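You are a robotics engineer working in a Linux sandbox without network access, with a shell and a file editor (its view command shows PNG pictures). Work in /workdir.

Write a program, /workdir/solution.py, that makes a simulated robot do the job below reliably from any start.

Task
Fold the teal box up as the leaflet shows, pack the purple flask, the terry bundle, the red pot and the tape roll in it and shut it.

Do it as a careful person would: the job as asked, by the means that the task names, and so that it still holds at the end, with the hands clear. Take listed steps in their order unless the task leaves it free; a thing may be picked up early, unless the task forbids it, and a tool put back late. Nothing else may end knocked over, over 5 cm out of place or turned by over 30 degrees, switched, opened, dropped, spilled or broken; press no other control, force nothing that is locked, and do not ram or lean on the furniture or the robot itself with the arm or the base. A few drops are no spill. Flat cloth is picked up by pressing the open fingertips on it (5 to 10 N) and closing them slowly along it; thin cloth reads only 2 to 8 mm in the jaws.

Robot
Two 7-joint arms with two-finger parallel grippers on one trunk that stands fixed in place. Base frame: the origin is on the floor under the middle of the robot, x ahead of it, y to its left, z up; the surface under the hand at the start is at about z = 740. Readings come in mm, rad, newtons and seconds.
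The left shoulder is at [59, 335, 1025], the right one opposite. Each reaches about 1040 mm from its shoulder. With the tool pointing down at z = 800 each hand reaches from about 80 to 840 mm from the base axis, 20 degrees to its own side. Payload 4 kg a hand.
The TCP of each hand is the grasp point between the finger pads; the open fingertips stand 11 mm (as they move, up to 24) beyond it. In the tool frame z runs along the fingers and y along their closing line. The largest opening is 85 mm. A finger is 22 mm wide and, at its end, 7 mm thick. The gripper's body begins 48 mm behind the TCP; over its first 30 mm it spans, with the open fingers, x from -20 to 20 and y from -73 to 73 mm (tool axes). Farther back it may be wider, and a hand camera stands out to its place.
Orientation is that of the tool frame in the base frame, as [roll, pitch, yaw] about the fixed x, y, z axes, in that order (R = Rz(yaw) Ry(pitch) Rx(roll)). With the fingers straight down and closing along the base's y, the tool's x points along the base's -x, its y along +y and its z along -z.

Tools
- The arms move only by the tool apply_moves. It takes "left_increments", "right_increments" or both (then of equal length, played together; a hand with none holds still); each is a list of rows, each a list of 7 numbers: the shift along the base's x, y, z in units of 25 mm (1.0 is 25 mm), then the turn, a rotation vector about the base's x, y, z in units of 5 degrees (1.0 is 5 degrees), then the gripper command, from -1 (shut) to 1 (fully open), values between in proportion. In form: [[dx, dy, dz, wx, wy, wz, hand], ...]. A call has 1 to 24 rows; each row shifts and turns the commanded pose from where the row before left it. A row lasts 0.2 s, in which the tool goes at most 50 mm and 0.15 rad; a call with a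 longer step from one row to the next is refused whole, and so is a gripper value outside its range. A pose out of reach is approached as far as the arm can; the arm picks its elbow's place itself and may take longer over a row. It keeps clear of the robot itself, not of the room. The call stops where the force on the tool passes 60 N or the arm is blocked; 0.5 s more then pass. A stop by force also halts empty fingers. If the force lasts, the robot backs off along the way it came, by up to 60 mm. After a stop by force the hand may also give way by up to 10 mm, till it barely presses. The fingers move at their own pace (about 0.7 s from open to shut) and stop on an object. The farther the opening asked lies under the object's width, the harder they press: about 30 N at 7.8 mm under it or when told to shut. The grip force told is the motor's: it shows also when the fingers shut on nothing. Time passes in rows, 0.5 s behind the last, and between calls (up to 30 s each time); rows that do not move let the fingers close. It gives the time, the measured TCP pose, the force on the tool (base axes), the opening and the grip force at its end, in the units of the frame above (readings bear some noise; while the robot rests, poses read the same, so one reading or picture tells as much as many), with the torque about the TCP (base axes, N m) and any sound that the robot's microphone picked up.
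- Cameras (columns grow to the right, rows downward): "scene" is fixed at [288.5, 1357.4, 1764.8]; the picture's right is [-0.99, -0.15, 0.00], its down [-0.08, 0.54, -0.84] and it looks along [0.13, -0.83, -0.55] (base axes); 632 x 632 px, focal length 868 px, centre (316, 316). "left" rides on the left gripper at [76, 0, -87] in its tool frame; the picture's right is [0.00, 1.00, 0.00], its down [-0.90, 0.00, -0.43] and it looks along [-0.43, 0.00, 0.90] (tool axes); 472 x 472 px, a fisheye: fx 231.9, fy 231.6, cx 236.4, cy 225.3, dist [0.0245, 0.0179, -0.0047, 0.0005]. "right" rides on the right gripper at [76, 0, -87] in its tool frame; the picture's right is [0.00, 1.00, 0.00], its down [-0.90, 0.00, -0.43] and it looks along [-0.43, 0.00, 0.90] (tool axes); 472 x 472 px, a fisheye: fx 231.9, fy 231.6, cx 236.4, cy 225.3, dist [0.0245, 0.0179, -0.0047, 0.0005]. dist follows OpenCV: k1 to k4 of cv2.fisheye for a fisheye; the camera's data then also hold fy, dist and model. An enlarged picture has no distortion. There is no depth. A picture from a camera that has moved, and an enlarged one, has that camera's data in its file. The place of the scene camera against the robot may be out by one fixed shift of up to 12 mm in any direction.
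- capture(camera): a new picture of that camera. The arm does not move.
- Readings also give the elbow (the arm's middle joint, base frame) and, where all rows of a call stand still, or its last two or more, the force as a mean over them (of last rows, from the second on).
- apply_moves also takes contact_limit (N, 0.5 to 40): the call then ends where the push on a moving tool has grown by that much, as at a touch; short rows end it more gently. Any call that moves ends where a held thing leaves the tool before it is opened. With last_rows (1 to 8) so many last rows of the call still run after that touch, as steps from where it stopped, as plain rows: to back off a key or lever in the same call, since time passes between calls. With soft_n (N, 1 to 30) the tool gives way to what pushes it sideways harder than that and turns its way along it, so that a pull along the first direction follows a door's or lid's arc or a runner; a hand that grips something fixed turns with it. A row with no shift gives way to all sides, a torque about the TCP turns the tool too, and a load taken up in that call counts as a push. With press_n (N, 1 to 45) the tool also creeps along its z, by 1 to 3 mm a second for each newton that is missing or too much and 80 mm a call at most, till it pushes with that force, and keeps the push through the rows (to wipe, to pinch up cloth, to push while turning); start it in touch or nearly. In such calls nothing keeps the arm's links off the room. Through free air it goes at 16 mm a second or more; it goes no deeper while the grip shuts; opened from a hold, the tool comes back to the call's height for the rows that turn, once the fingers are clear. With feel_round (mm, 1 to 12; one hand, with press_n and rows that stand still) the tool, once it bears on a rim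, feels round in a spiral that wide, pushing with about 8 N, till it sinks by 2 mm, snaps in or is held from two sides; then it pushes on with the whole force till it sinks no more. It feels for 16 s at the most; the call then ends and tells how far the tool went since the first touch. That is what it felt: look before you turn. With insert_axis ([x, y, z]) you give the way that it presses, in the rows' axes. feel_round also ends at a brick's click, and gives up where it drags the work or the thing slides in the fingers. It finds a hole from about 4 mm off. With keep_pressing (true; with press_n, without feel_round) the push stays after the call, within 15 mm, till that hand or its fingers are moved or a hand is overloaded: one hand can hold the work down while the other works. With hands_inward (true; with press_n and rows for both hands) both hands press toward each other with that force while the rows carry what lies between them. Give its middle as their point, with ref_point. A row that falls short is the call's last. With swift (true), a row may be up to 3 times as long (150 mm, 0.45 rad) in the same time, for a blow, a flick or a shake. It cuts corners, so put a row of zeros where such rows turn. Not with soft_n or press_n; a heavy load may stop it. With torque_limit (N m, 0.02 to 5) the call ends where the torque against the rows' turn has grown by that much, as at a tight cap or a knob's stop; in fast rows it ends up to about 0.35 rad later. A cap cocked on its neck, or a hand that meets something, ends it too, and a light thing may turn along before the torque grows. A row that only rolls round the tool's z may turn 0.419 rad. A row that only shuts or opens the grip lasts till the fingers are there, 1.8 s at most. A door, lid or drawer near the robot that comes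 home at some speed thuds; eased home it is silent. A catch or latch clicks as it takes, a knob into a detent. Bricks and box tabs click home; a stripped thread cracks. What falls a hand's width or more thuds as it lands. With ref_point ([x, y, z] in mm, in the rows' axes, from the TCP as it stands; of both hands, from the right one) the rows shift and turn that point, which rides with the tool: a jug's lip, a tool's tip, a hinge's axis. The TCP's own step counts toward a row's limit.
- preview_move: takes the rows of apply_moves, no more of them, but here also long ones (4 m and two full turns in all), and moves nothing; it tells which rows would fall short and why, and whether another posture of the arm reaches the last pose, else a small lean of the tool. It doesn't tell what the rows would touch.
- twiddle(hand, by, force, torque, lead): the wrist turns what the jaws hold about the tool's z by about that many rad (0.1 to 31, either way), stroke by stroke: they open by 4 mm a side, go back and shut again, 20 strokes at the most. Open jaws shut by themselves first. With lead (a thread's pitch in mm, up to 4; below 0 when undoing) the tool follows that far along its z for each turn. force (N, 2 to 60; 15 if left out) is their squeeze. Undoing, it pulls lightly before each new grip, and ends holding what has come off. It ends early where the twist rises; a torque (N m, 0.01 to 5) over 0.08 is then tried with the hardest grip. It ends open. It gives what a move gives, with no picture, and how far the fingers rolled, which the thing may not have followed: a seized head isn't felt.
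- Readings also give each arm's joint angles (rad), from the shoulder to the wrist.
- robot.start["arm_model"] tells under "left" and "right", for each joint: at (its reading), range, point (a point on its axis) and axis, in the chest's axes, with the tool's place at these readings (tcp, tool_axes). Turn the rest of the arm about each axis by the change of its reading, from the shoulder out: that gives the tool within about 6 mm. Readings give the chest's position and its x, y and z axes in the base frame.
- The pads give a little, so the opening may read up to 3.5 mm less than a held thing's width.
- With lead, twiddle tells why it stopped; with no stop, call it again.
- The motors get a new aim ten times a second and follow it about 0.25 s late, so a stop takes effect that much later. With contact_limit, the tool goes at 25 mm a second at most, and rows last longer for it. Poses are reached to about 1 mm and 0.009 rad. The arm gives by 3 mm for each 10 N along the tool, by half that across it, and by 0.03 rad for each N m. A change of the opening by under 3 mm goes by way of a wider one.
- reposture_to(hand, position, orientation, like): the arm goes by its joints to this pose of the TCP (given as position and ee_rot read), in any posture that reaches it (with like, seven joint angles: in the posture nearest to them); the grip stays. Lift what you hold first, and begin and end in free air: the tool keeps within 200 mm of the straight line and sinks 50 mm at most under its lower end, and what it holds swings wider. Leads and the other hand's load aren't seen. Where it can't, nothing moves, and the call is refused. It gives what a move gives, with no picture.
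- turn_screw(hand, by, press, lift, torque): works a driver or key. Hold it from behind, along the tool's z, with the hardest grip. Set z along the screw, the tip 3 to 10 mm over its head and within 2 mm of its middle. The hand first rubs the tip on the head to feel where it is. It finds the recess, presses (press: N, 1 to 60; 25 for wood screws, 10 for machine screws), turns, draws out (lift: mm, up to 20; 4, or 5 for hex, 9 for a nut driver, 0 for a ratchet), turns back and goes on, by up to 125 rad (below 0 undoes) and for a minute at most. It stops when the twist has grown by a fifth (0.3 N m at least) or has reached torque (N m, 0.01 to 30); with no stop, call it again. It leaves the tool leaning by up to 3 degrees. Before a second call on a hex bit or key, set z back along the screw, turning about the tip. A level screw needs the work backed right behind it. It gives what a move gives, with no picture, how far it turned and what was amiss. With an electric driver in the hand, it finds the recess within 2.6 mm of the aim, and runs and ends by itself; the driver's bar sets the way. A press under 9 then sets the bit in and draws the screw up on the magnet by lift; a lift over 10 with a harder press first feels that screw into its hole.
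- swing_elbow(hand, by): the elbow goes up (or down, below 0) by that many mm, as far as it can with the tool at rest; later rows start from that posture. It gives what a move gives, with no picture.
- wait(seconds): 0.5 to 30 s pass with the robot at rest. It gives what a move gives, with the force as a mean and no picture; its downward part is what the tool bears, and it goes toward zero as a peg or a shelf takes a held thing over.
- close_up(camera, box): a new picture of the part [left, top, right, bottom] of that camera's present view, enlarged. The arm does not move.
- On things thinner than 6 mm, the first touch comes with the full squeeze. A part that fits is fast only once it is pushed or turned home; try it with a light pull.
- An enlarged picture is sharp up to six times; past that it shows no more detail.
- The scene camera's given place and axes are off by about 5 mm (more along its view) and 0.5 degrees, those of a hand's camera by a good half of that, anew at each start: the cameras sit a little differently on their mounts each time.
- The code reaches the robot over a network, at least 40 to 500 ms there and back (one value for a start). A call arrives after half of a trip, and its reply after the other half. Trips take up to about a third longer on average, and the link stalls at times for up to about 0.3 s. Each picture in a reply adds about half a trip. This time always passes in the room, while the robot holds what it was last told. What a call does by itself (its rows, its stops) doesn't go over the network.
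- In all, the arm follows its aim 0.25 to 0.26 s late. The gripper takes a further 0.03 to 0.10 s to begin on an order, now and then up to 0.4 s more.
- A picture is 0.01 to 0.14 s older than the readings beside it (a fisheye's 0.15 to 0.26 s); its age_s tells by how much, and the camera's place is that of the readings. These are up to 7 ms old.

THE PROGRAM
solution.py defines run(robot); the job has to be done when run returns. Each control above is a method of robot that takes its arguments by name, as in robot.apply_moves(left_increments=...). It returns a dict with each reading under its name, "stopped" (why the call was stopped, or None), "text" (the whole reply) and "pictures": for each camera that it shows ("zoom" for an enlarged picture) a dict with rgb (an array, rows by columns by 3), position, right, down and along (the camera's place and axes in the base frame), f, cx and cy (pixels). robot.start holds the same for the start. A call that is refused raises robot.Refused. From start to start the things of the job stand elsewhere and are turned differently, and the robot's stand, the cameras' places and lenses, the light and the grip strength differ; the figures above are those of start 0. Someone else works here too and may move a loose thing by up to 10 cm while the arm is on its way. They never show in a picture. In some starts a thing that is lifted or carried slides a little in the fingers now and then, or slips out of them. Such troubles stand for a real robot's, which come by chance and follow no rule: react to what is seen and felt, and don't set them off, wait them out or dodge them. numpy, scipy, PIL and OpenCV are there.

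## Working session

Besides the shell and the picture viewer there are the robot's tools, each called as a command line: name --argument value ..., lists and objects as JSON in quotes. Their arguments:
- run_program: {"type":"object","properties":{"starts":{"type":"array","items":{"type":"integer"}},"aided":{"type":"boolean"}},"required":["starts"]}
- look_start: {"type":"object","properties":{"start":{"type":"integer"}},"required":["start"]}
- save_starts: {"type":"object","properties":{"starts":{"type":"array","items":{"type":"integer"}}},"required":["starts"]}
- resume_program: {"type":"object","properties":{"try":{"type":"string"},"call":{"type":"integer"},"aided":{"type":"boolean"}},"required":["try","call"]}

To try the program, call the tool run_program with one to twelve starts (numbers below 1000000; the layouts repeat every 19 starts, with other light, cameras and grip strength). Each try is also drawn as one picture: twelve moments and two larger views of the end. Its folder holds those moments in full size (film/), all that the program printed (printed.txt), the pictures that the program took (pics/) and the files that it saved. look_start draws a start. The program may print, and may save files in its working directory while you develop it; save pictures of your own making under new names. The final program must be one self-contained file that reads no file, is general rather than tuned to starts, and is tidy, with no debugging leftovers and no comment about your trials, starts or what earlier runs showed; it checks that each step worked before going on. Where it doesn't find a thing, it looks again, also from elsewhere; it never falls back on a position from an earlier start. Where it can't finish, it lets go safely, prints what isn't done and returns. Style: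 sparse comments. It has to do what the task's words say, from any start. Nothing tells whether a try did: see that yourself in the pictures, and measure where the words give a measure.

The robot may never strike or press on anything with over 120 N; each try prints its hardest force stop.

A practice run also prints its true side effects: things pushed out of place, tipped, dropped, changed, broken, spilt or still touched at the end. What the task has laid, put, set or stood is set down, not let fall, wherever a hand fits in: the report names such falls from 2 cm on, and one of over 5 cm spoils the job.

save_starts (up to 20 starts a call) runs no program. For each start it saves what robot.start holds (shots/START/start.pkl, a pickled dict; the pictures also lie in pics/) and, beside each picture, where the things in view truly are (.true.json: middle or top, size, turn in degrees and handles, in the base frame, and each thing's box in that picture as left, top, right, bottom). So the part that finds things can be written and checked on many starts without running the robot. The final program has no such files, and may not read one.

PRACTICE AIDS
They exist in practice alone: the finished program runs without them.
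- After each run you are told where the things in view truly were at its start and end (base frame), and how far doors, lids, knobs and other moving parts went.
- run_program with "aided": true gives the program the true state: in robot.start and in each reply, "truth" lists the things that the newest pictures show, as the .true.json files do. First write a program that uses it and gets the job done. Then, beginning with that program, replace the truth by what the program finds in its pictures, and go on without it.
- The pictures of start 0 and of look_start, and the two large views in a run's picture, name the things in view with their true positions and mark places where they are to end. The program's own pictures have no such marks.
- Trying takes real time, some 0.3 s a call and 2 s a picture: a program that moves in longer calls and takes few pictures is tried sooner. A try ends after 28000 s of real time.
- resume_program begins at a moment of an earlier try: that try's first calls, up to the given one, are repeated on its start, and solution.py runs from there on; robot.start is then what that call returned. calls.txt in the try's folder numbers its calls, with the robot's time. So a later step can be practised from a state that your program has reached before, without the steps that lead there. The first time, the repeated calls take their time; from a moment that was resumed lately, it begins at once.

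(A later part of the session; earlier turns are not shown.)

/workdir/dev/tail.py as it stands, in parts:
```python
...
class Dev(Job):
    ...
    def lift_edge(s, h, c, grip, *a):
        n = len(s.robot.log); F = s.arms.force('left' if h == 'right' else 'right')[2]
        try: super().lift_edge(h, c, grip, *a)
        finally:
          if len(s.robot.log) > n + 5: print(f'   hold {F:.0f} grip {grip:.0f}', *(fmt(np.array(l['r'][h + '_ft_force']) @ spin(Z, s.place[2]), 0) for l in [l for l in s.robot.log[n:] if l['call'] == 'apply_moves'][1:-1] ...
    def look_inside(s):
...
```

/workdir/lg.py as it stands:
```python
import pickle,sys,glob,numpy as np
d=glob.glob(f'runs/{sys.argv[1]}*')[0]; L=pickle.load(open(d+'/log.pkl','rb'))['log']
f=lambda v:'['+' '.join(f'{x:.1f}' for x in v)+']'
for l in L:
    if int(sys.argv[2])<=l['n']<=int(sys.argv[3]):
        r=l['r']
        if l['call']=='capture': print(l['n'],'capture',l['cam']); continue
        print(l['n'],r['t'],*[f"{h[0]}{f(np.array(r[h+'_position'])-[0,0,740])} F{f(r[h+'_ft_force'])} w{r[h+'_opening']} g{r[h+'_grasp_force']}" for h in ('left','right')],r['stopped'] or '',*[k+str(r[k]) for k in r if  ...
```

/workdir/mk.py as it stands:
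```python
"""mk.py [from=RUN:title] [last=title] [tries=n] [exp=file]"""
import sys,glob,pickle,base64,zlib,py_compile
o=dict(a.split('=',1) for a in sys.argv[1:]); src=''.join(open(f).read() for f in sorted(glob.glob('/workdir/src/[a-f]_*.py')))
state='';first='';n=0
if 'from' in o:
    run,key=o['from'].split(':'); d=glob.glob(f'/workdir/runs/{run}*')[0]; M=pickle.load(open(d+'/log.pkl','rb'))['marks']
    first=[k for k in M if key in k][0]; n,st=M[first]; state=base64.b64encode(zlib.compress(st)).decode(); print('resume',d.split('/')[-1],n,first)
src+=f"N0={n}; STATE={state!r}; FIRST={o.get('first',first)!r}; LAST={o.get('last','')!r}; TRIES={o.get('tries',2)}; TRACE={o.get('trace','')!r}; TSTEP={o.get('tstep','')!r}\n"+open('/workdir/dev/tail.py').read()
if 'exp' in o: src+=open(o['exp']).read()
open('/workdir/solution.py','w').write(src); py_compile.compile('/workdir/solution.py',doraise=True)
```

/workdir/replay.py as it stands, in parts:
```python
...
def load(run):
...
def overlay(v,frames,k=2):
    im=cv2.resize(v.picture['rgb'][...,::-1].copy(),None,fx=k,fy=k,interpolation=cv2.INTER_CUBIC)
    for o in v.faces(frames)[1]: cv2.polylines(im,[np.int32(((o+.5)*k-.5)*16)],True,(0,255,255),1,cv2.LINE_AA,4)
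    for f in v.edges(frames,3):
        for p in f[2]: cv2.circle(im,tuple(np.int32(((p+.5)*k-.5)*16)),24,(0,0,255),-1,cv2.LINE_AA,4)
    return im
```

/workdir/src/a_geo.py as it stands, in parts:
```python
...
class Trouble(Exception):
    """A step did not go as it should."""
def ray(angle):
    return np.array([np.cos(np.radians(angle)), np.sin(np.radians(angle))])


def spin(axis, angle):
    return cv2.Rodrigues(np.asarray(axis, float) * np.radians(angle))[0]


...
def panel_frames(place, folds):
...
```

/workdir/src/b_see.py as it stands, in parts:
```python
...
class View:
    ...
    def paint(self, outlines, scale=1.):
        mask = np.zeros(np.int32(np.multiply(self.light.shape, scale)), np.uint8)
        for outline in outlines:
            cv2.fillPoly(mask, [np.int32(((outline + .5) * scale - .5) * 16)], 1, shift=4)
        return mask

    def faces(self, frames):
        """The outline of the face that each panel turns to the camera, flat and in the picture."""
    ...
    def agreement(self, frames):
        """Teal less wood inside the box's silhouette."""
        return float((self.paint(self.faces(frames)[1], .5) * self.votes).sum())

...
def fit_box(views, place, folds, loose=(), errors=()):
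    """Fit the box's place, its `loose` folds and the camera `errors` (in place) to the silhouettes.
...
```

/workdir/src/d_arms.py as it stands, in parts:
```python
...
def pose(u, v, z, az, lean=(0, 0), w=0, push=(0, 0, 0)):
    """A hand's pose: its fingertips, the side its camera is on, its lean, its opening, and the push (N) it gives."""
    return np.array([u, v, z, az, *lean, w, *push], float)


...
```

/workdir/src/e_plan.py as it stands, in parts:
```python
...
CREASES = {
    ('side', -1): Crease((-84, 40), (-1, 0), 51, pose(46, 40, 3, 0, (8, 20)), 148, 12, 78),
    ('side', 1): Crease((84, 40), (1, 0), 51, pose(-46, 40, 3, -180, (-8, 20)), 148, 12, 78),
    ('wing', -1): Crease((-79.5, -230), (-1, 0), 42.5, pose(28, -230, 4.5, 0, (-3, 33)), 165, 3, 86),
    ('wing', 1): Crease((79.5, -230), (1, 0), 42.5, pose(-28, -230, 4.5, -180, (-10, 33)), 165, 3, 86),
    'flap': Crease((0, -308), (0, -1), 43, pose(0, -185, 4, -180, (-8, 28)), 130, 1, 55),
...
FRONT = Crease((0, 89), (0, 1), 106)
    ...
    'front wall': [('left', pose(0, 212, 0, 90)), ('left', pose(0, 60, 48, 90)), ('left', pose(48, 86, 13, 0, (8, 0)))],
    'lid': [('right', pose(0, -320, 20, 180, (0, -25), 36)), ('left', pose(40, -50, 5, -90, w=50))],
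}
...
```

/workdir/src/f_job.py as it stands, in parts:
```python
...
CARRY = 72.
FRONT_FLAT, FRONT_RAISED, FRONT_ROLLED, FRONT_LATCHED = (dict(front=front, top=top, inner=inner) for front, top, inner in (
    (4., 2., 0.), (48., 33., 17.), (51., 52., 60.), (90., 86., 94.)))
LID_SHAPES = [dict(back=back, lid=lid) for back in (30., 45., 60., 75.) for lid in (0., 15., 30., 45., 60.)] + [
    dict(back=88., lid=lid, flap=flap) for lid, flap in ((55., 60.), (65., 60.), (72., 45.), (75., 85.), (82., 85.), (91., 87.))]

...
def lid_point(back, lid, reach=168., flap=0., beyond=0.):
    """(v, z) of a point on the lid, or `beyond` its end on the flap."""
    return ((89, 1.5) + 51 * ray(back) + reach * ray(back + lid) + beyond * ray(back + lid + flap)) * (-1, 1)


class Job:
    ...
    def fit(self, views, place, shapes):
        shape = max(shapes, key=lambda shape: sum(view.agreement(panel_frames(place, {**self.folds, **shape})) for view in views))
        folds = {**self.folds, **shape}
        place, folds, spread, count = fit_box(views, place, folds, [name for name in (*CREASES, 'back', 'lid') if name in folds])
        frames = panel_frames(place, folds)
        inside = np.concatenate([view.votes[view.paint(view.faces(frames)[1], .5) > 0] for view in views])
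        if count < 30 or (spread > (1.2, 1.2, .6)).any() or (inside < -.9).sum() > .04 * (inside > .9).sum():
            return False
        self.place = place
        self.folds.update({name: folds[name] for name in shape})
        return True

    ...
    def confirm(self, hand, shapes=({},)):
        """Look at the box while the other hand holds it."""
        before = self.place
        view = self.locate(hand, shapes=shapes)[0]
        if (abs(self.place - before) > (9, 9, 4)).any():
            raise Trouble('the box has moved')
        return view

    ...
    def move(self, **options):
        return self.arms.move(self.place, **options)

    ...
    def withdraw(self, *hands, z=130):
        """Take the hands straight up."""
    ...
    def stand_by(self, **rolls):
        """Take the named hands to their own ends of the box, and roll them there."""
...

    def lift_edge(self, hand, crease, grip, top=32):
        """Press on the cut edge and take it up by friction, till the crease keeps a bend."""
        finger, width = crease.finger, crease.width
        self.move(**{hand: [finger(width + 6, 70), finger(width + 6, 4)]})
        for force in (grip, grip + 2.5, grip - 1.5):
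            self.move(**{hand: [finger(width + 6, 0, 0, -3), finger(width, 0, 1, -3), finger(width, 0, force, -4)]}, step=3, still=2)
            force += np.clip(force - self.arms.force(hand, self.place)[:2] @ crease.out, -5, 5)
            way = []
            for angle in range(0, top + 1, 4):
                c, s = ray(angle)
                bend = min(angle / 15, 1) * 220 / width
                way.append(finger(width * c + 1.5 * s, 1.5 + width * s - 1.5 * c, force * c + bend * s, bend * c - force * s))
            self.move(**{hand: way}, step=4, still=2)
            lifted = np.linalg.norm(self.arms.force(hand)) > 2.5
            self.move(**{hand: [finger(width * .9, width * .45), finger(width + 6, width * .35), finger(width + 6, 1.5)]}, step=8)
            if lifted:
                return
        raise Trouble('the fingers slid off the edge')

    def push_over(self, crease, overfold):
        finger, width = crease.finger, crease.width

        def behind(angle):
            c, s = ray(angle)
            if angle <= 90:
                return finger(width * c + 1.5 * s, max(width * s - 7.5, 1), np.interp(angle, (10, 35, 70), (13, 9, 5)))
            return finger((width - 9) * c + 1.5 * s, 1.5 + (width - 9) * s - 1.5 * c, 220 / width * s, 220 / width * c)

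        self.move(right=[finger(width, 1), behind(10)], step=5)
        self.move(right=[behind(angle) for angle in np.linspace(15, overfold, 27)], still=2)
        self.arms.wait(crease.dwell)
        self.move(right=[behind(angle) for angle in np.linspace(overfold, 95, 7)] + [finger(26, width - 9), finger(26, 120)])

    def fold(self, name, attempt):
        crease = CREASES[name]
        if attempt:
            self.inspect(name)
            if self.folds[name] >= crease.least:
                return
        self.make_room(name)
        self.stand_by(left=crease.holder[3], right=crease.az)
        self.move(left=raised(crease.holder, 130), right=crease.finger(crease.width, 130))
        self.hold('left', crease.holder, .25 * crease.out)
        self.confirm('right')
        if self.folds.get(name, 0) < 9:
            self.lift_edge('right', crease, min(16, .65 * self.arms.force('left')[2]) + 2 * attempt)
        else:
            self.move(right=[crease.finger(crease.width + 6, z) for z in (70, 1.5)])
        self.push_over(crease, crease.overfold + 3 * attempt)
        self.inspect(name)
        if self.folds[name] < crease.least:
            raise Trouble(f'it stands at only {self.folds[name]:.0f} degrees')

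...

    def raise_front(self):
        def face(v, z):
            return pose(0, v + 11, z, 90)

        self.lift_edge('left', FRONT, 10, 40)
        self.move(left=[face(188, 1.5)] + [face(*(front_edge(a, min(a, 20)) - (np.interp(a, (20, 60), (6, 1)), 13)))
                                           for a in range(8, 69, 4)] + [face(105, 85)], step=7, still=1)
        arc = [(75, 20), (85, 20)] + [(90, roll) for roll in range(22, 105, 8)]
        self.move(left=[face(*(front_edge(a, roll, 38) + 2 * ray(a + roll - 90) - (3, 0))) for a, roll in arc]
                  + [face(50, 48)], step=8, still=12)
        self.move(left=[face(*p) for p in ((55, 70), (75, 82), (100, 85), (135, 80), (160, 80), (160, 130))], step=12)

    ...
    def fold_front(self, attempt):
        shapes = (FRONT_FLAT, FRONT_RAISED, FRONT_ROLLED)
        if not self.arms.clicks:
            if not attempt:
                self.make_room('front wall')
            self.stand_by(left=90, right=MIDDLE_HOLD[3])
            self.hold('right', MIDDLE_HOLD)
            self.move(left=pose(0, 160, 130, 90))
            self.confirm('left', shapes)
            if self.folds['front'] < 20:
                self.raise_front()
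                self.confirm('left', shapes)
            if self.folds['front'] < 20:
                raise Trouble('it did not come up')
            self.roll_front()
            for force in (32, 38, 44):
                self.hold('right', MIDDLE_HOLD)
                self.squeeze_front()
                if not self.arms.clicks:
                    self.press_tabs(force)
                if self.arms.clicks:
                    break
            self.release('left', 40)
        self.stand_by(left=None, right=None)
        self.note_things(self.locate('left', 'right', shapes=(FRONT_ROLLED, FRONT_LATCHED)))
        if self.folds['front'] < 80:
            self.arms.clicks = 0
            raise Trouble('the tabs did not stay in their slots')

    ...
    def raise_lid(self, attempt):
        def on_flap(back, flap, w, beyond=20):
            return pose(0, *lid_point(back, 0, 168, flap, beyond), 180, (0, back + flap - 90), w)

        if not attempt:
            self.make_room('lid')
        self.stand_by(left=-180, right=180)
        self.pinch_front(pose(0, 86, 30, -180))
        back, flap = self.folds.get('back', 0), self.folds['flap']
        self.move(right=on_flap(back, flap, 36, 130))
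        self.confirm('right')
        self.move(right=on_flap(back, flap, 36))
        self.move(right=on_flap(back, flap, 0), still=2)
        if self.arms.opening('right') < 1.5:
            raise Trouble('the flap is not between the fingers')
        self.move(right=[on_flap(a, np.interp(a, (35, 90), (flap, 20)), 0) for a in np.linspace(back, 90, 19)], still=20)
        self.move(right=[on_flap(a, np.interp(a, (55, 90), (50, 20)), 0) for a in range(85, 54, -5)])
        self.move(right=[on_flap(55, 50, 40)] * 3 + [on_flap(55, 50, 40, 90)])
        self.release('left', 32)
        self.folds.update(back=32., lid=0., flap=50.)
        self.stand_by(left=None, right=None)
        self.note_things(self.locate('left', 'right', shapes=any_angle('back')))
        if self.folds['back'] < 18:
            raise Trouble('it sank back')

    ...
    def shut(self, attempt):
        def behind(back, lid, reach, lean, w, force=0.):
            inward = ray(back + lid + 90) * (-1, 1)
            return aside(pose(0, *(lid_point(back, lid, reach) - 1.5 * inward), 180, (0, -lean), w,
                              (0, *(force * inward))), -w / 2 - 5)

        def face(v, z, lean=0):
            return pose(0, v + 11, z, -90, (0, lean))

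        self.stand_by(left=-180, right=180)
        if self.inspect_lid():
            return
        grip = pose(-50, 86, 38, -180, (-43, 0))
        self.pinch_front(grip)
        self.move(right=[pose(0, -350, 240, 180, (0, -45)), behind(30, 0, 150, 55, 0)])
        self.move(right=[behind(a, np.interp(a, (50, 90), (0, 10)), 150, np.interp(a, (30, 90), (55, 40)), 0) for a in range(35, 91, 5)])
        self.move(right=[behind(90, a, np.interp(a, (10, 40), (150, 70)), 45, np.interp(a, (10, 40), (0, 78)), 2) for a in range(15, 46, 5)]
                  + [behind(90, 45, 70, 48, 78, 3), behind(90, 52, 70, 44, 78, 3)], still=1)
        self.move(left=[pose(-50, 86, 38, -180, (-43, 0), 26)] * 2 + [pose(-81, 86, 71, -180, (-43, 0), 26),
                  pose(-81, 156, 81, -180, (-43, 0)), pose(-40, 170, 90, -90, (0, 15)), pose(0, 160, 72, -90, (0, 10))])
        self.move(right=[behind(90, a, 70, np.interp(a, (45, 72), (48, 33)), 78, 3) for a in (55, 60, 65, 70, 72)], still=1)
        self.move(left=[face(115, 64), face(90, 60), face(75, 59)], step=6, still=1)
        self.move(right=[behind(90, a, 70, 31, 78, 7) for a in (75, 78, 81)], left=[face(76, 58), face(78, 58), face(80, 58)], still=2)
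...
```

```bash
cd /workdir; cat > t7.py <<'E'
from replay import *
import sys
SH={'front wall':'front','wall top':'top','inner wall':'inner'}
def true_place(T):
    PIV = {'left side': (84, 0), 'right side': (-84, 0), 'front wall': (0, 89), 'back wall': (0, -89)}
    t = T.get('teal box')
    A = [(0, 0)] + [p for n, p in PIV.items() if n in T]; B = [t['centre'][:2]] + [T[n]['pivot'][:2] for n in PIV if n in T]
    A = np.array(A, float); B = np.array(B, float); a = (A - A.mean(0)) @ [1, 1j]; c = (B - B.mean(0)) @ [1, 1j]
    th = np.degrees(np.angle((c * a.conj()).sum() + 8000 * np.exp(1j * np.radians(t['yaw'] % 360 - 180))))
    return np.r_[B.mean(0) - spin(Z, th)[:2, :2] @ A.mean(0), th]
if __name__=='__main__':
  ims=[]
  for run in ('038_start0','038_start5','037_start8','036_start8'):
    for l in load(run):
        if 'state' in l and 'front wall' in l['state']['step'] and l['cam']=='left':
            T=l['truth']; v=l['view'](); p=true_place(T); st=l['state']
            tr={SH[k]:T[k]['now'] for k in SH if k in T}
            if tr.get('front',0)>80: continue
            shapes=[dict(front=f,top=t,inner=i) for f,t,i in ((0,0,0),(8,2,0),(16,5,0),(25,10,0),(35,20,5),(48,33,17),(51,52,60))]
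            sc=[v.agreement(panel_frames(st['place'],{**st['folds'],**s})) for s in shapes]; s=shapes[int(np.argmax(sc))]
            for loose in ([],['front'],['front','top']):
                pl,fo,sp,c=fit_box([v],st['place'],{**st['folds'],**s},[n for n in CREASES if n in st['folds']]+loose)
                print(run,l['n'],tr,'->',[round(fo[k]) for k in ('front','top','inner')],(pl-p).round(1),sp.round(1),c,(st['place']-p).round(1))
            ims.append(overlay(v,panel_frames(pl,fo),1))
  cv2.imwrite('pics/m.png',np.vstack([np.hstack(ims[:3]),np.hstack(ims[3:6])]))
E
python3 t7.py
```

```text
038_start0 121 {'front': 0.1, 'top': -0.1, 'inner': 0.1} -> [0, 0, 0] [0.2 1.3 0.1] [0.6 0.2 0.2] 76 [0.9 1.8 0.2]
038_start0 121 {'front': 0.1, 'top': -0.1, 'inner': 0.1} -> [1, 0, 0] [-0.1  1.8  0.1] [0.6 0.3 0.2] 79 [0.9 1.8 0.2]
038_start0 121 {'front': 0.1, 'top': -0.1, 'inner': 0.1} -> [4, -7, 0] [-0.2  1.5  0.1] [0.6 0.3 0.2] 82 [0.9 1.8 0.2]
038_start0 139 {'front': 9.4, 'top': 0.5, 'inner': 0.2} -> [8, 2, 0] [-0.3  0.8  0.1] [0.6 0.2 0.2] 63 [-0.7  3.5  0.1]
038_start0 139 {'front': 9.4, 'top': 0.5, 'inner': 0.2} -> [10, 2, 0] [-0.4  2.1  0. ] [0.6 0.4 0.2] 65 [-0.7  3.5  0.1]
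038_start0 139 {'front': 9.4, 'top': 0.5, 'inner': 0.2} -> [14, -9, 0] [-0.4  1.2 -0. ] [0.6 0.5 0.2] 79 [-0.7  3.5  0.1]
038_start0 157 {'front': 17.2, 'top': 1.4, 'inner': 1.0} -> [16, 5, 0] [0.3 1.5 0.1] [0.6 0.2 0.2] 69 [ 0.2 -1.5  0.1]
038_start0 157 {'front': 17.2, 'top': 1.4, 'inner': 1.0} -> [17, 5, 0] [0.1 2.4 0.1] [0.6 0.5 0.2] 63 [ 0.2 -1.5  0.1]
038_start0 157 {'front': 17.2, 'top': 1.4, 'inner': 1.0} -> [21, -7, 0] [0.2 0.6 0.1] [0.6 0.5 0.2] 81 [ 0.2 -1.5  0.1]
038_start5 130 {'front': 0.0, 'top': -0.1, 'inner': 0.1} -> [0, 0, 0] [0.1 1.1 0.1] [0.6 0.2 0.2] 78 [0.8 1.5 0.2]
038_start5 130 {'front': 0.0, 'top': -0.1, 'inner': 0.1} -> [1, 0, 0] [-0.2  1.5  0.1] [0.6 0.3 0.2] 86 [0.8 1.5 0.2]
038_start5 130 {'front': 0.0, 'top': -0.1, 'inner': 0.1} -> [4, -7, 0] [-0.1  1.3  0.1] [0.6 0.3 0.2] 91 [0.8 1.5 0.2]
038_start5 144 {'front': 47.0, 'top': 43.0, 'inner': 8.5} -> [48, 33, 17] [0.6 0.4 0.2] [0.6 0.3 0.3] 35 [-0.1  3.6  0. ]
038_start5 144 {'front': 47.0, 'top': 43.0, 'inner': 8.5} -> [51, 33, 17] [0.3 3.1 0.1] [0.5 0.9 0.3] 39 [-0.1  3.6  0. ]
038_start5 144 {'front': 47.0, 'top': 43.0, 'inner': 8.5} -> [50, 34, 17] [0.4 2.3 0.2] [0.6 1.2 0.3] 40 [-0.1  3.6  0. ]
037_start8 128 {'front': 0.1, 'top': -0.1, 'inner': 0.1} -> [0, 0, 0] [ 0.1  1.5 -0.1] [0.6 0.2 0.2] 74 [ 0.   1.8 -0.1]
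037_start8 128 {'front': 0.1, 'top': -0.1, 'inner': 0.1} -> [1, 0, 0] [ 0.2  1.9 -0.1] [0.6 0.2 0.2] 79 [ 0.   1.8 -0.1]
037_start8 128 {'front': 0.1, 'top': -0.1, 'inner': 0.1} -> [4, -7, 0] [ 0.3  1.7 -0.1] [0.6 0.2 0.2] 86 [ 0.   1.8 -0.1]
036_start8 129 {'front': 0.1, 'top': -0.1, 'inner': 0.1} -> [0, 0, 0] [-0.7  1.3  0. ] [0.6 0.2 0.2] 73 [-3.8  1.8 -0.5]
036_start8 129 {'front': 0.1, 'top': -0.1, 'inner': 0.1} -> [2, 0, 0] [-0.5  1.6 -0. ] [0.6 0.2 0.2] 74 [-3.8  1.8 -0.5]
036_start8 129 {'front': 0.1, 'top': -0.1, 'inner': 0.1} -> [4, -7, 0] [-0.4  1.5  0. ] [0.6 0.2 0.2] 82 [-3.8  1.8 -0.5]
```

View /workdir/pics/m.png

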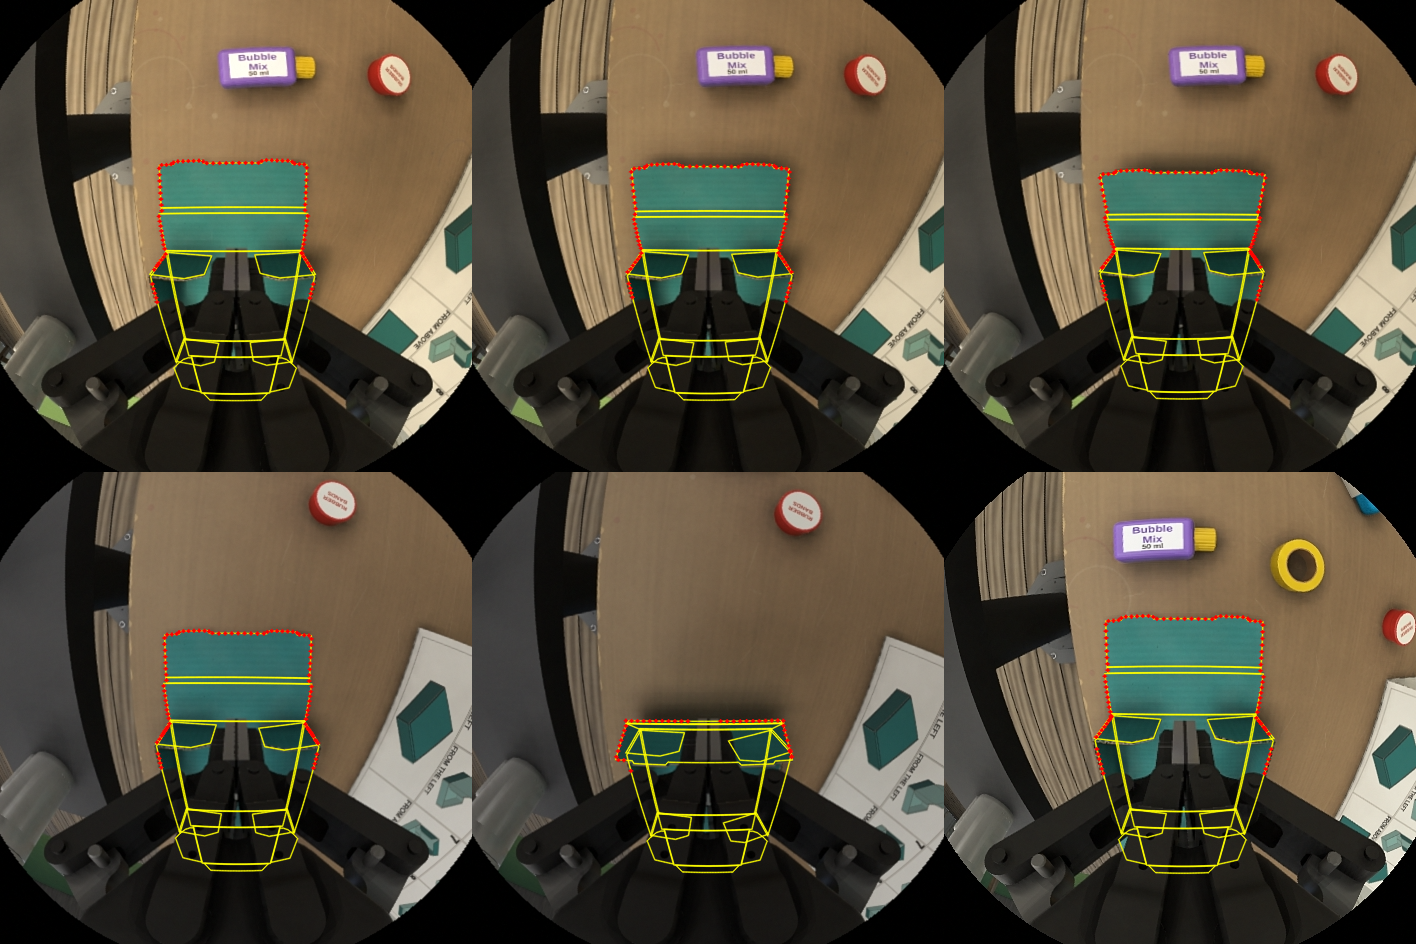

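```bash
cd /workdir; python3 - <<'E'
import re
p='src/f_job.py'; s=open(p).read()
def rep(a,b,n=1):
    global s
    assert s.count(a)==n,(a,s.count(a)); s=s.replace(a,b)
rep('''FRONT_FLAT, FRONT_RAISED, FRONT_ROLLED, FRONT_LATCHED = (dict(front=front, top=top, inner=inner) for front, top, inner in (
    (4., 2., 0.), (48., 33., 17.), (51., 52., 60.), (90., 86., 94.)))
''','''FRONT_RAISED, FRONT_ROLLED, FRONT_LATCHED = (dict(front=front, top=top, inner=inner) for front, top, inner in (
    (48., 38., 12.), (51., 52., 60.), (90., 86., 94.)))
FRONT_SHAPES = [dict(front=front, top=0., inner=0.) for front in (0., 8., 16., 24., 32.)] + [FRONT_RAISED, FRONT_ROLLED]
''')
rep('''        place, folds, spread, count = fit_box(views, place, folds, [name for name in (*CREASES, 'back', 'lid') if name in folds])
''','''        loose = [name for name in (*CREASES, 'back', 'lid') if name in folds] + ['front'] * (folds.get('top') == 0)
        place, folds, spread, count = fit_box(views, place, folds, loose)
''')
a=s.index('    def lift_edge('); b=s.index('    def push_over(')
s=s[:a]+'''    def lift_edge(self, hand, crease, force, top=32):
        """Press on the cut edge and take it up by friction, so that the crease keeps a bend. Tells whether it held."""
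        finger, width = crease.finger, crease.width
        self.move(**{hand: finger(width + 6, 4)})
        self.move(**{hand: [finger(width + 6, 0, 0, -3), finger(width, 0, 1, -3), finger(width, 0, force, -4)]}, step=3, still=2)
        force += np.clip(force - self.arms.force(hand, self.place)[:2] @ crease.out, -5, 5)
        way = []
        for angle in range(0, top + 1, 4):
            c, s = ray(angle)
            bend = min(angle / 15, 1) * 220 / width
            way.append(finger(width * c + 1.5 * s, 1.5 + width * s - 1.5 * c, force * c + bend * s, bend * c - force * s))
        self.move(**{hand: way}, step=4, still=2)
        held = np.linalg.norm(self.arms.force(hand)) > 2.5
        self.move(**{hand: [finger(width * .9, width * .45), finger(width + 6, width * .35), finger(width + 6, 1.5)]}, step=8)
        return held

'''+s[b:]
rep('''        if self.folds.get(name, 0) < 9:
            self.lift_edge('right', crease, min(16, .65 * self.arms.force('left')[2]) + 2 * attempt)
        else:
            self.move(right=[crease.finger(crease.width + 6, z) for z in (70, 1.5)])
''','''        self.move(right=[crease.finger(crease.width + 6, z) for z in (70, 4)])
        force = min(16, .65 * self.arms.force('left')[2]) + attempt
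        if self.folds.get(name, 0) < 9 and not any(self.lift_edge('right', crease, force + more) for more in (0, -2, 2.5)):
            raise Trouble('the fingers slid off the edge')
''')
rep('''        self.lift_edge('left', FRONT, 10, 40)
        self.move(left=[face(188, 1.5)] + [''','''        for force in (10, 12.5, 8.5):
            if self.folds['front'] < 5:
                self.move(left=face(201, 70))
                self.lift_edge('left', FRONT, force, 44)
                self.inspect_front()
        if self.folds['front'] < 5:
            raise Trouble('the fingers slid off the edge')
        self.move(left=[face(206, 100), face(206, 3)])
        self.move(left=[face(188, 1.5)] + [''')
rep('''    def raise_front(self):
''','''    def inspect_front(self):
        self.withdraw('left')
        self.move(left=pose(0, 160, 130, 90))
        self.confirm('left', FRONT_SHAPES)

    def raise_front(self):
''')
rep('''        shapes = (FRONT_FLAT, FRONT_RAISED, FRONT_ROLLED)
''','')
rep('''            self.move(left=pose(0, 160, 130, 90))
            self.confirm('left', shapes)
            if self.folds['front'] < 20:
                self.raise_front()
                self.confirm('left', shapes)
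            if self.folds['front'] < 20:
                raise Trouble('it did not come up')
''','''            self.inspect_front()
            if not self.folds['top']:
                self.raise_front()
                self.inspect_front()
            if not self.folds['top']:
                raise Trouble('it did not come up')
''')
rep("return pose(0, *lid_point(back, 0, 168, flap, beyond), 180, (0, back + flap - 90), w)","return pose(0, *lid_point(back, 0, 168, flap, beyond), 0, (0, back + flap - 90), w)")
rep("self.stand_by(left=-180, right=180)","self.stand_by(left=-180, right=0)",2)
rep('''- 1.5 * inward), 180, (0, -lean), w,
                              (0, *(force * inward))), -w / 2 - 5)''','''- 1.5 * inward), 0, (0, -lean), w,
                              (0, *(force * inward))), w / 2 + 5)''')
rep("pose(0, -350, 240, 180, (0, -45))","pose(0, -350, 240, 0, (0, -45))")
open(p,'w').write(s)
p='src/e_plan.py'; s=open(p).read()
rep("pose(0, -320, 20, 180, (0, -25), 36)","pose(0, -320, 20, 0, (0, -25), 36)")
open(p,'w').write(s)
p='dev/tail.py'; s=open(p).read()
rep('''        try: super().lift_edge(h, c, grip, *a)
''','''        try: return super().lift_edge(h, c, grip, *a)
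''')
rep("if len(s.robot.log) > n + 5: print(","if h == 'left' or np.linalg.norm(s.robot.log[-2]['r'][h + '_ft_force']) < 4: print(")
open(p,'w').write(s)
E
cat kin.py | head -60; python3 - <<'E'
import pickle,numpy as np
S=pickle.load(open('/workdir/shots/0/start.pkl','rb'))
for h in ('left','right'):
    m=S['arm_model'][h]; print(h); 
    for k in m: print(k,np.round(m[k],3).tolist())
E
```

```text
import pickle,numpy as np,glob
from scipy.spatial.transform import Rotation as Rot
from scipy.optimize import nnls
S=pickle.load(open('shots/2/start.pkl','rb')); M=S['arm_model']
def fk(h,q):
    m=M[h]; R=np.eye(3); t=np.array(S['chest position'],float); A=[];Pn=[]
    for a,p,q0,qi in zip(m['axis'],m['point'],m['at'],q):
        a=np.array(a); p=np.array(p); A.append(R@a); Pn.append(R@p+t)
        Ri=Rot.from_rotvec(a*(qi-q0)).as_matrix(); t=t+R@(p-Ri@p); R=R@Ri
    return np.array(A),np.array(Pn),R@np.array(m['tcp'])+t
if __name__=='__main__':
    print(M['left']['range'],M['left']['point'])
    X=[];Y=[];tag=[]
    for f in sorted(glob.glob('runs/*/log.pkl')):
        for l in pickle.load(open(f,'rb')):
            r=l['r']
            if l['kw'] or r['stopped']: continue
            for h in l['cmd']:
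                if h+'_mean force' not in r: continue
                F=np.array(r[h+'_ft_force']); 
                if np.linalg.norm(F)<6: continue
                A,Pn,tcp=fk(h,r[h+'_joint angles']); tip=l['pose'][h][:3]
                tau=np.cross(A,tcp-Pn)@F/1000+A@np.array(r[h+'_torque'])
                J=np.cross(A,tip-Pn)
                X.append((J*tau[:,None]).T); Y.append(l['pose'][h][:3]-l['cmd'][h][:3]); tag.append((f[5:8],h,F))
    c,res=nnls(np.vstack(X),np.hstack(Y)); print(c,1/np.maximum(c,1e-9),res/np.sqrt(len(Y)*3))
    for x,y,t in zip(X,Y,tag): print(t[0],t[1],t[2],y.round(1),(x@c).round(1))
left
at [-0.213, 0.498, -0.728, 1.534, 0.342, 1.24, 2.575]
range [[-3.054, 3.054], [-2.199, 2.199], [-3.054, 3.054], [0.035, 2.531], [-3.054, 3.054], [-2.042, 2.042], [-3.054, 3.054]]
point [[60.0, 330.0, -128.4], [58.9, 335.3, 0.0], [155.7, 362.7, 184.8], [251.3, 378.6, 371.7], [415.1, 267.3, 306.2], [499.6, 213.4, 271.9], [499.6, 213.2, 104.5]]
axis [[0.0, 0.0, -1.0], [-0.212, 0.977, 0.0], [0.467, 0.101, 0.879], [0.414, 0.853, -0.318], [0.798, -0.507, -0.324], [0.536, 0.844, -0.0], [0.001, -0.001, -1.0]]Traceback (most recent call last):
  File "<stdin>", line 5, in <module>
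    return _wrapfunc(a, 'round', decimals=decimals, out=out)
    return _wrapit(obj, method, *args, **kwds)
    result = getattr(arr, method)(*args, **kwds)
numpy._core._exceptions._UFuncOutputCastingError: Cannot cast ufunc 'multiply' output from dtype('float64') to dtype('bool') with casting rule 'same_kind'
```

```bash
cd /workdir; python3 mk.py tries=3
```

```text
(no output)
```

run_program --starts '[19,25]' --aided true

```text
start 19: the program ran to its end; ended at 734 s after 354 calls; force stops 0; side effects: none; picture: runs/039_start19/film.png
truly, at the start (base frame, mm): teal box middle [414.0, -186.0, 741.0], turned -176.0 degrees; purple flask middle [436.0, 111.0, 753.0], turned 8.0 degrees; teal box inside top [414.0, -187.0, 743.0], turned -176.0 degrees; terry bundle middle [442.0, 251.0, 754.0], turned 179.0 degrees; red pot middle [566.0, 131.0, 752.0], turned 152.0 degrees; tape roll middle [775.0, 137.0, 749.0], turned 11.0 degrees; teal box left side middle [523.0, -178.0, 741.0], turned to 0.0 degrees (shut 90.0, open 0.0); teal box left back ear middle [532.0, -291.0, 741.0], turned to 0.0 degrees (shut 90.0, open 0.0); teal box left front ear middle [515.0, -63.0, 741.0], turned to -0.0 degrees (shut 90.0, open 0.0); teal box back wall middle [423.0, -300.0, 741.0], turned to -0.0 degrees (shut 90.0, open 0.0); teal box front wall middle [405.0, -71.0, 741.0], turned to -0.0 degrees (shut 90.0, open 0.0); teal box wall top middle [403.0, -43.0, 741.0], turned to -0.0 degrees (shut 90.0, open 0.0); leaflet middle [784.0, -147.0, 873.0], turned -105.0 degrees; teal box right side middle [305.0, -194.0, 741.0], turned to -0.0 degrees (shut 90.0, open 0.0); teal box inner wall middle [401.0, -14.0, 741.0], turned to -0.0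 degrees (shut 90.0, open 0.0); teal box left lid wing middle [530.0, -405.0, 741.0], turned to 0.0 degrees (shut 90.0, open 0.0)
truly, at the end (base frame, mm): teal box middle [442.0, -61.0, 741.0], turned -176.0 degrees; teal box inside top [442.0, -63.0, 743.0], turned -176.0 degrees; teal box wall top middle [436.0, 25.0, 793.0], turned to 79.7 degrees (shut 90.0, open 0.0); teal box inner wall middle [436.0, 21.0, 769.0], turned to 99.3 degrees (shut 90.0, open 0.0); teal box front wall middle [436.0, 28.0, 767.0], turned to 89.5 degrees (shut 90.0, open 0.0); teal box lid flap middle [436.0, 18.0, 767.0], turned to 88.8 degrees (shut 90.0, open 0.0); teal box lid middle [442.0, -66.0, 790.0], turned to 91.5 degrees (shut 90.0, open 0.0); teal box right lid wing middle [364.0, -68.0, 770.0], turned to 95.2 degrees (shut 90.0, open 0.0); teal box right side middle [358.0, -67.0, 767.0], turned to 89.4 degrees (shut 90.0, open 0.0); teal box left front ear middle [491.0, 29.0, 767.0], turned to 89.6 degrees (shut 90.0, open 0.0); teal box left lid wing middle [519.0, -58.0, 770.0], turned to 94.9 degrees (shut 90.0, open 0.0); teal box left side middle [526.0, -55.0, 767.0], turned to 89.4 degrees (shut 90.0, open 0.0); teal box back wall middle [448.0, -150.0, 767.0], turned to 90.0 degrees (shut 90.0, open 0.0)
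truly, parts that move: teal box left side turns from 90 (shut) to 0 (open) degrees: 0 at the start, 0 to 143.5 on the way, 89.4 at the end; teal box left back ear turns from 90 (shut) to 0 (open) degrees: 0 at the start, -20.5 to 163.8 on the way, 89.6 at the end; teal box left front ear turns from 90 (shut) to 0 (open) degrees: -0 at the start, -20.5 to 163.4 on the way, 89.6 at the end; teal box back wall turns from 90 (shut) to 0 (open) degrees: -0 at the start, -0.2 to 90.5 on the way, 90 at the end; teal box front wall turns from 90 (shut) to 0 (open) degrees: -0 at the start, -0 to 90.8 on the way, 89.5 at the end; teal box wall top turns from 90 (shut) to 0 (open) degrees: -0 at the start, -0 to 97 on the way, 79.7 at the end; teal box right side turns from 90 (shut) to 0 (open) degrees: -0 at the start, -0 to 144 on the way, 89.4 at the end; teal box inner wall turns from 90 (shut) to 0 (open) degrees: -0 at the start, -0 to 110.3 on the way, 99.3 at the end
look round @0   @9 [413.7 -185.4 4.3] edge 298.0 leaf [686 -150] -15.0 237 things 4 [0.9 -1.8 -1.7 0.1 0.1 -0.0] [2.4 0.2 0.4 0.0 -0.1 0.2]
near side @9   @33 est s-=86 e--=-9 e-+=-9 s-=86
far side @33   @57 est s+=85 e+-=-8 e++=-8 s+=85
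back ears @57   @70 e--=87 s-=83
   @80 e+-=87 s+=83
front ears @80   @96 e-+=86
   @106 e++=86
front wall @106   @114 est front=1
   hold 34 grip 10 [2 8 5] [-0 4 2] [-0 5 3]
   @124 est front=12 front=10
   @133 est front=48 front=48 inner=15 top=35
   heard click, click call 144
   @153 est front=90 front=90 inner=99 e++=90 e-+=90 top=80
near wing @153   @164 s+=89 s-=89
   drag [26 127 -1] got [26 125 -0] at [441 -61 4]
   @188 est w-=96 w-=95
far wing @188   @212 est w+=95 w+=95
flap @212   @237 est flap=74 flap=74
raise the back wall @237   @243 ERR[1.1 4.0 -0.4] tilt0
   @255 est back=34 flap=48
pack the purple flask @255   in purpl[-35 22 16] astray 3
pack the terry bundle @271   in purpl[-34 22 16] terry[32 -39 17] astray 2
pack the red pot @287   in purpl[-34 22 16] terry[34 -40 17] red p[-24 -58 15] astray 1
pack the tape roll @303  TROUBLE the tape roll is not between the fingers @ 310 pack [1130, 1086]
   in purpl[-34 22 16] terry[34 -40 17] red p[-24 -58 15] astray 1
   in purpl[-36 22 16] terry[34 -40 17] red p[-24 -58 15] tape [27 41 12] astray 0
shut the lid @331   @336 est back=32 est lid=1 ERR[0.7 -1.4 -0.2] tilt0
   @354 est back=91 est lid=90 lid=92 flap=89
end 354 733.4

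start 25: the program ran to its end; ended at 445 s after 184 calls; force stops 0; side effects: none; picture: runs/039_start25/film.png
truly, at the start (base frame, mm): teal box middle [456.0, -262.0, 741.0], turned 156.0 degrees; purple flask middle [466.0, 246.0, 753.0], turned 8.0 degrees; teal box inside top [455.0, -264.0, 743.0], turned 156.0 degrees; terry bundle middle [593.0, 171.0, 754.0], turned -80.0 degrees; red pot middle [435.0, -18.0, 752.0], turned 98.0 degrees; tape roll middle [503.0, 140.0, 749.0], turned -55.0 degrees; teal box left side middle [556.0, -307.0, 741.0], turned to 0.0 degrees (shut 90.0, open 0.0); teal box front wall middle [502.0, -157.0, 741.0], turned to -0.0 degrees (shut 90.0, open 0.0); teal box wall top middle [514.0, -131.0, 741.0], turned to -0.0 degrees (shut 90.0, open 0.0); teal box right side middle [355.0, -218.0, 741.0], turned to 0.0 degrees (shut 90.0, open 0.0); teal box back wall middle [409.0, -367.0, 741.0], turned to -0.0 degrees (shut 90.0, open 0.0); teal box left front ear middle [602.0, -202.0, 741.0], turned to -0.0 degrees (shut 90.0, open 0.0); leaflet middle [724.0, -211.0, 873.0], turned -101.0 degrees; teal box inner wall middle [525.0, -105.0, 741.0], turned to 0.0 degrees (shut 90.0, open 0.0); teal box left back ear middle [509.0, -411.0, 741.0], turned to 0.0 degrees (shut 90.0, open 0.0); teal box right front ear middle [402.0, -113.0, 741.0], turned to -0.0 degrees (shut 90.0, open 0.0)
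truly, at the end (base frame, mm): teal box middle [443.0, -188.0, 741.0], turned 178.0 degrees; purple flask middle [466.0, 246.0, 753.0], turned 8.0 degrees; teal box inside top [443.0, -189.0, 743.0], turned 178.0 degrees; terry bundle middle [593.0, 171.0, 754.0], turned -80.0 degrees; tape roll middle [503.0, 140.0, 749.0], turned -55.0 degrees; teal box left side middle [530.0, -190.0, 767.0], turned to 83.5 degrees (shut 90.0, open 0.0); teal box right side middle [356.0, -185.0, 767.0], turned to 84.0 degrees (shut 90.0, open 0.0); teal box inner wall middle [448.0, -16.0, 742.0], turned to -0.0 degrees (shut 90.0, open 0.0); teal box wall top middle [447.0, -44.0, 742.0], turned to -0.1 degrees (shut 90.0, open 0.0); teal box left back ear middle [499.0, -276.0, 770.0], turned to 88.3 degrees (shut 90.0, open 0.0); teal box left front ear middle [503.0, -103.0, 770.0], turned to 87.8 degrees (shut 90.0, open 0.0); teal box right front ear middle [388.0, -100.0, 770.0], turned to 88.2 degrees (shut 90.0, open 0.0); teal box right back ear middle [382.0, -273.0, 770.0], turned to 88.4 degrees (shut 90.0, open 0.0); teal box front wall middle [446.0, -73.0, 742.0], turned to 0.0 degrees (shut 90.0, open 0.0); teal box back wall middle [440.0, -302.0, 742.0], turned to 0.1 degrees (shut 90.0, open 0.0); teal box lid middle [437.0, -412.0, 742.0], turned to -0.1 degrees (shut 90.0, open 0.0)
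truly, parts that move: teal box left side turns from 90 (shut) to 0 (open) degrees: 0 at the start, 0 to 143.6 on the way, 83.5 at the end; teal box front wall turns from 90 (shut) to 0 (open) degrees: -0 at the start, -0 to 0.1 on the way, 0 at the end; teal box wall top turns from 90 (shut) to 0 (open) degrees: -0 at the start, -0.1 to -0 on the way, -0.1 at the end; teal box right side turns from 90 (shut) to 0 (open) degrees: 0 at the start, 0 to 146.8 on the way, 84 at the end; teal box back wall turns from 90 (shut) to 0 (open) degrees: -0 at the start, -0.1 to 0.2 on the way, 0.1 at the end; teal box left front ear turns from 90 (shut) to 0 (open) degrees: -0 at the start, -20.7 to 163.1 on the way, 87.8 at the end; teal box inner wall turns from 90 (shut) to 0 (open) degrees: 0 at the start, 0 to 0 on the way, -0 at the end; teal box left back ear turns from 90 (shut) to 0 (open) degrees: 0 at the start, -20.7 to 164.2 on the way, 88.3 at the end
look round @0   @9 [455.8 -261.9 -24.0] edge 250.0 leaf [631 -198] -10.5 214 things 4 [0.8 -1.7 -4.0 0.0 -0.1 0.1] [-1.5 -1.1 2.2 0.1 -0.3 -0.2]
near side @9   aside red pot
  TROUBLE the red pot keeps moving @ 22 fold [850, 805, 1273]
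   @29 est s-=-1
   aside red pot
   drag [-28 83 28] got [-13 76 22] at [443 -186 -2]
   @75 est s-=88 e--=-13 e-+=-13 s-=88
far side @75   @99 est s+=85 e+-=-9 e++=-9 s+=86 ERR[-0.2 1.4 0.0] tilt0
back ears @99   @112 e--=88 s-=84
   @122 e+-=88
front ears @122   @142 s+=84 e-+=88
   @145 ERR[-0.1 1.4 -0.0] tilt0
   @152 e++=88
front wall @152  TROUBLE the box is not in plain view @ 162 fold_front [961, 901, 683]
  TROUBLE the box is not in plain view @ 172 fold_front [961, 901, 683]
  TROUBLE the box is not in plain view @ 182 fold_front [961, 901, 683]
end 184 444.9
```

```bash
cd /workdir; ls runs | tail -3; cat > t8.py <<'E'
from replay import *
from t7 import true_place
caps=load('039_start25'); ims=[]
for l in caps:
    if l['n'] in (161,162):
        v=l['view'](); st=l['state']; T=l['truth']; p=true_place(T)
        print(l['n'],l['cam'],st['place']-p,{k:round(a) for k,a in st['folds'].items()})
        sc=[v.agreement(panel_frames(st['place'],{**st['folds'],**s})) for s in FRONT_SHAPES]; print(np.round(sc)); s=FRONT_SHAPES[int(np.argmax(sc))]
        pl,fo,sp,c=fit_box([v],st['place'],{**st['folds'],**s},[n for n in CREASES if n in st['folds']]+['front'])
        fr=panel_frames(pl,fo); ins=v.votes[v.paint(v.faces(fr)[1],.5)>0]
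        print((pl-p).round(1),sp.round(1),c,(ins<-.9).sum(),(ins>.9).sum())
        ims.append(overlay(v,fr,1.5))
cv2.imwrite('pics/m.png',np.hstack(ims))
E
python3 t8.py; python3 lg.py 039_start25 9 24; python3 lg.py 039_start19 303 312
```

```text
038_start5
039_start19
039_start25
162 right [0.32208416 1.33914686 0.00419395] {('side', -1): 88, ('side', 1): 85, ('ear', -1, -1): 90, ('ear', 1, -1): 90, ('ear', -1, 1): 94, ('ear', 1, 1): 90}
[35118. 35247. 35358. 35536. 35730. 36437. 35689.]
[ 1.3  3.2 -1.2] [2.5 1.8 1.4] 9 266 36374
9 capture right
10 19.5 l[437.5 -57.1 214.2] F[-0.8 0.3 0.4] w0.2 g28.7 r[456.1 -552.0 197.3] F[0.7 0.1 0.0] w0.0 g29.2 
11 25.4 l[436.1 -17.9 93.4] F[-0.5 0.4 -0.1] w67.8 g0.1 r[456.0 -551.5 197.3] F[0.0 -0.4 -0.6] w0.0 g28.9 
12 26.9 l[435.9 -17.6 93.1] F[0.8 -0.2 -0.4] w67.8 g0.1 r[456.1 -551.5 197.3] F[0.6 0.1 -0.6] w0.0 g28.9 
13 capture left
14 31.3 l[458.2 250.3 92.2] F[0.0 0.3 0.3] w67.8 g0.1 r[456.0 -551.5 197.3] F[-0.2 -0.1 -0.1] w0.0 g28.3 
15 32.9 l[458.2 250.3 92.5] F[1.0 0.5 0.3] w67.8 g0.0 r[456.0 -551.5 197.3] F[0.4 1.0 0.4] w0.0 g28.7 
16 capture left
17 37.4 l[437.1 -17.8 91.3] F[0.3 0.0 0.0] w67.8 g0.0 r[456.1 -551.5 197.4] F[0.2 -0.4 0.7] w0.0 g28.7 
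18 38.9 l[437.3 -17.5 91.7] F[0.0 0.2 -1.2] w67.8 g0.0 r[455.9 -551.5 197.5] F[0.1 0.7 0.6] w0.0 g29.1 
19 capture left
20 43.4 l[464.5 247.7 93.9] F[1.0 -0.1 0.5] w67.8 g0.0 r[455.9 -551.6 197.5] F[1.2 -0.2 -0.2] w0.0 g29.3 
21 44.9 l[464.5 247.8 94.6] F[-0.3 0.2 -0.1] w67.8 g0.2 r[455.8 -551.6 197.5] F[-0.2 -0.5 0.3] w0.0 g28.9 
22 capture left
23 47.4 l[465.0 247.9 87.9] F[0.8 0.2 0.3] w82.2 g0.1 r[455.9 -551.6 197.5] F[0.8 0.7 -0.6] w0.0 g29.2 
24 48.8 l[465.6 248.3 142.3] F[0.4 -0.2 0.7] w82.2 g0.0 r[455.9 -551.5 197.5] F[-0.4 -0.2 0.2] w0.0 g29.1 
303 capture left
304 633.9 l[440.0 -28.4 166.5] F[0.3 0.5 0.1] w70.8 g0.0 r[441.4 -460.6 264.5] F[0.8 0.1 -0.5] w0.0 g16.6 
305 638.3 l[769.3 135.0 90.0] F[-0.9 -0.4 0.2] w73.2 g0.0 r[441.4 -460.7 264.6] F[-0.1 0.4 0.4] w0.0 g17.2 
306 639.5 l[769.5 135.3 90.4] F[0.8 0.9 0.3] w73.2 g0.0 r[441.4 -460.7 264.5] F[0.4 0.1 0.1] w0.0 g16.7 
307 capture left
308 640.8 l[771.7 138.4 44.9] F[0.3 -0.5 -0.6] w73.2 g0.0 r[441.4 -460.7 264.6] F[-1.4 -0.5 -0.2] w0.0 g16.7 
309 642.5 l[771.1 138.2 19.9] F[0.8 0.7 0.8] w73.2 g0.0 r[441.4 -460.7 264.5] F[-0.3 -1.4 -0.4] w0.0 g17.1 
310 643.9 l[769.6 139.1 28.1] F[-0.4 -0.8 0.4] w33.6 g0.0 r[441.4 -460.7 264.5] F[0.7 0.1 -0.4] w0.0 g17.5 
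311 645.2 l[769.9 139.1 24.7] F[-0.1 -0.8 -0.5] w47.4 g0.1 r[441.4 -460.6 264.5] F[-0.1 0.7 0.2] w0.0 g17.3 
312 646.8 l[770.6 139.1 149.6] F[-0.3 -0.4 0.0] w47.4 g0.1 r[441.5 -460.6 264.5] F[-0.1 0.2 -0.4] w0.0 g16.9 
```

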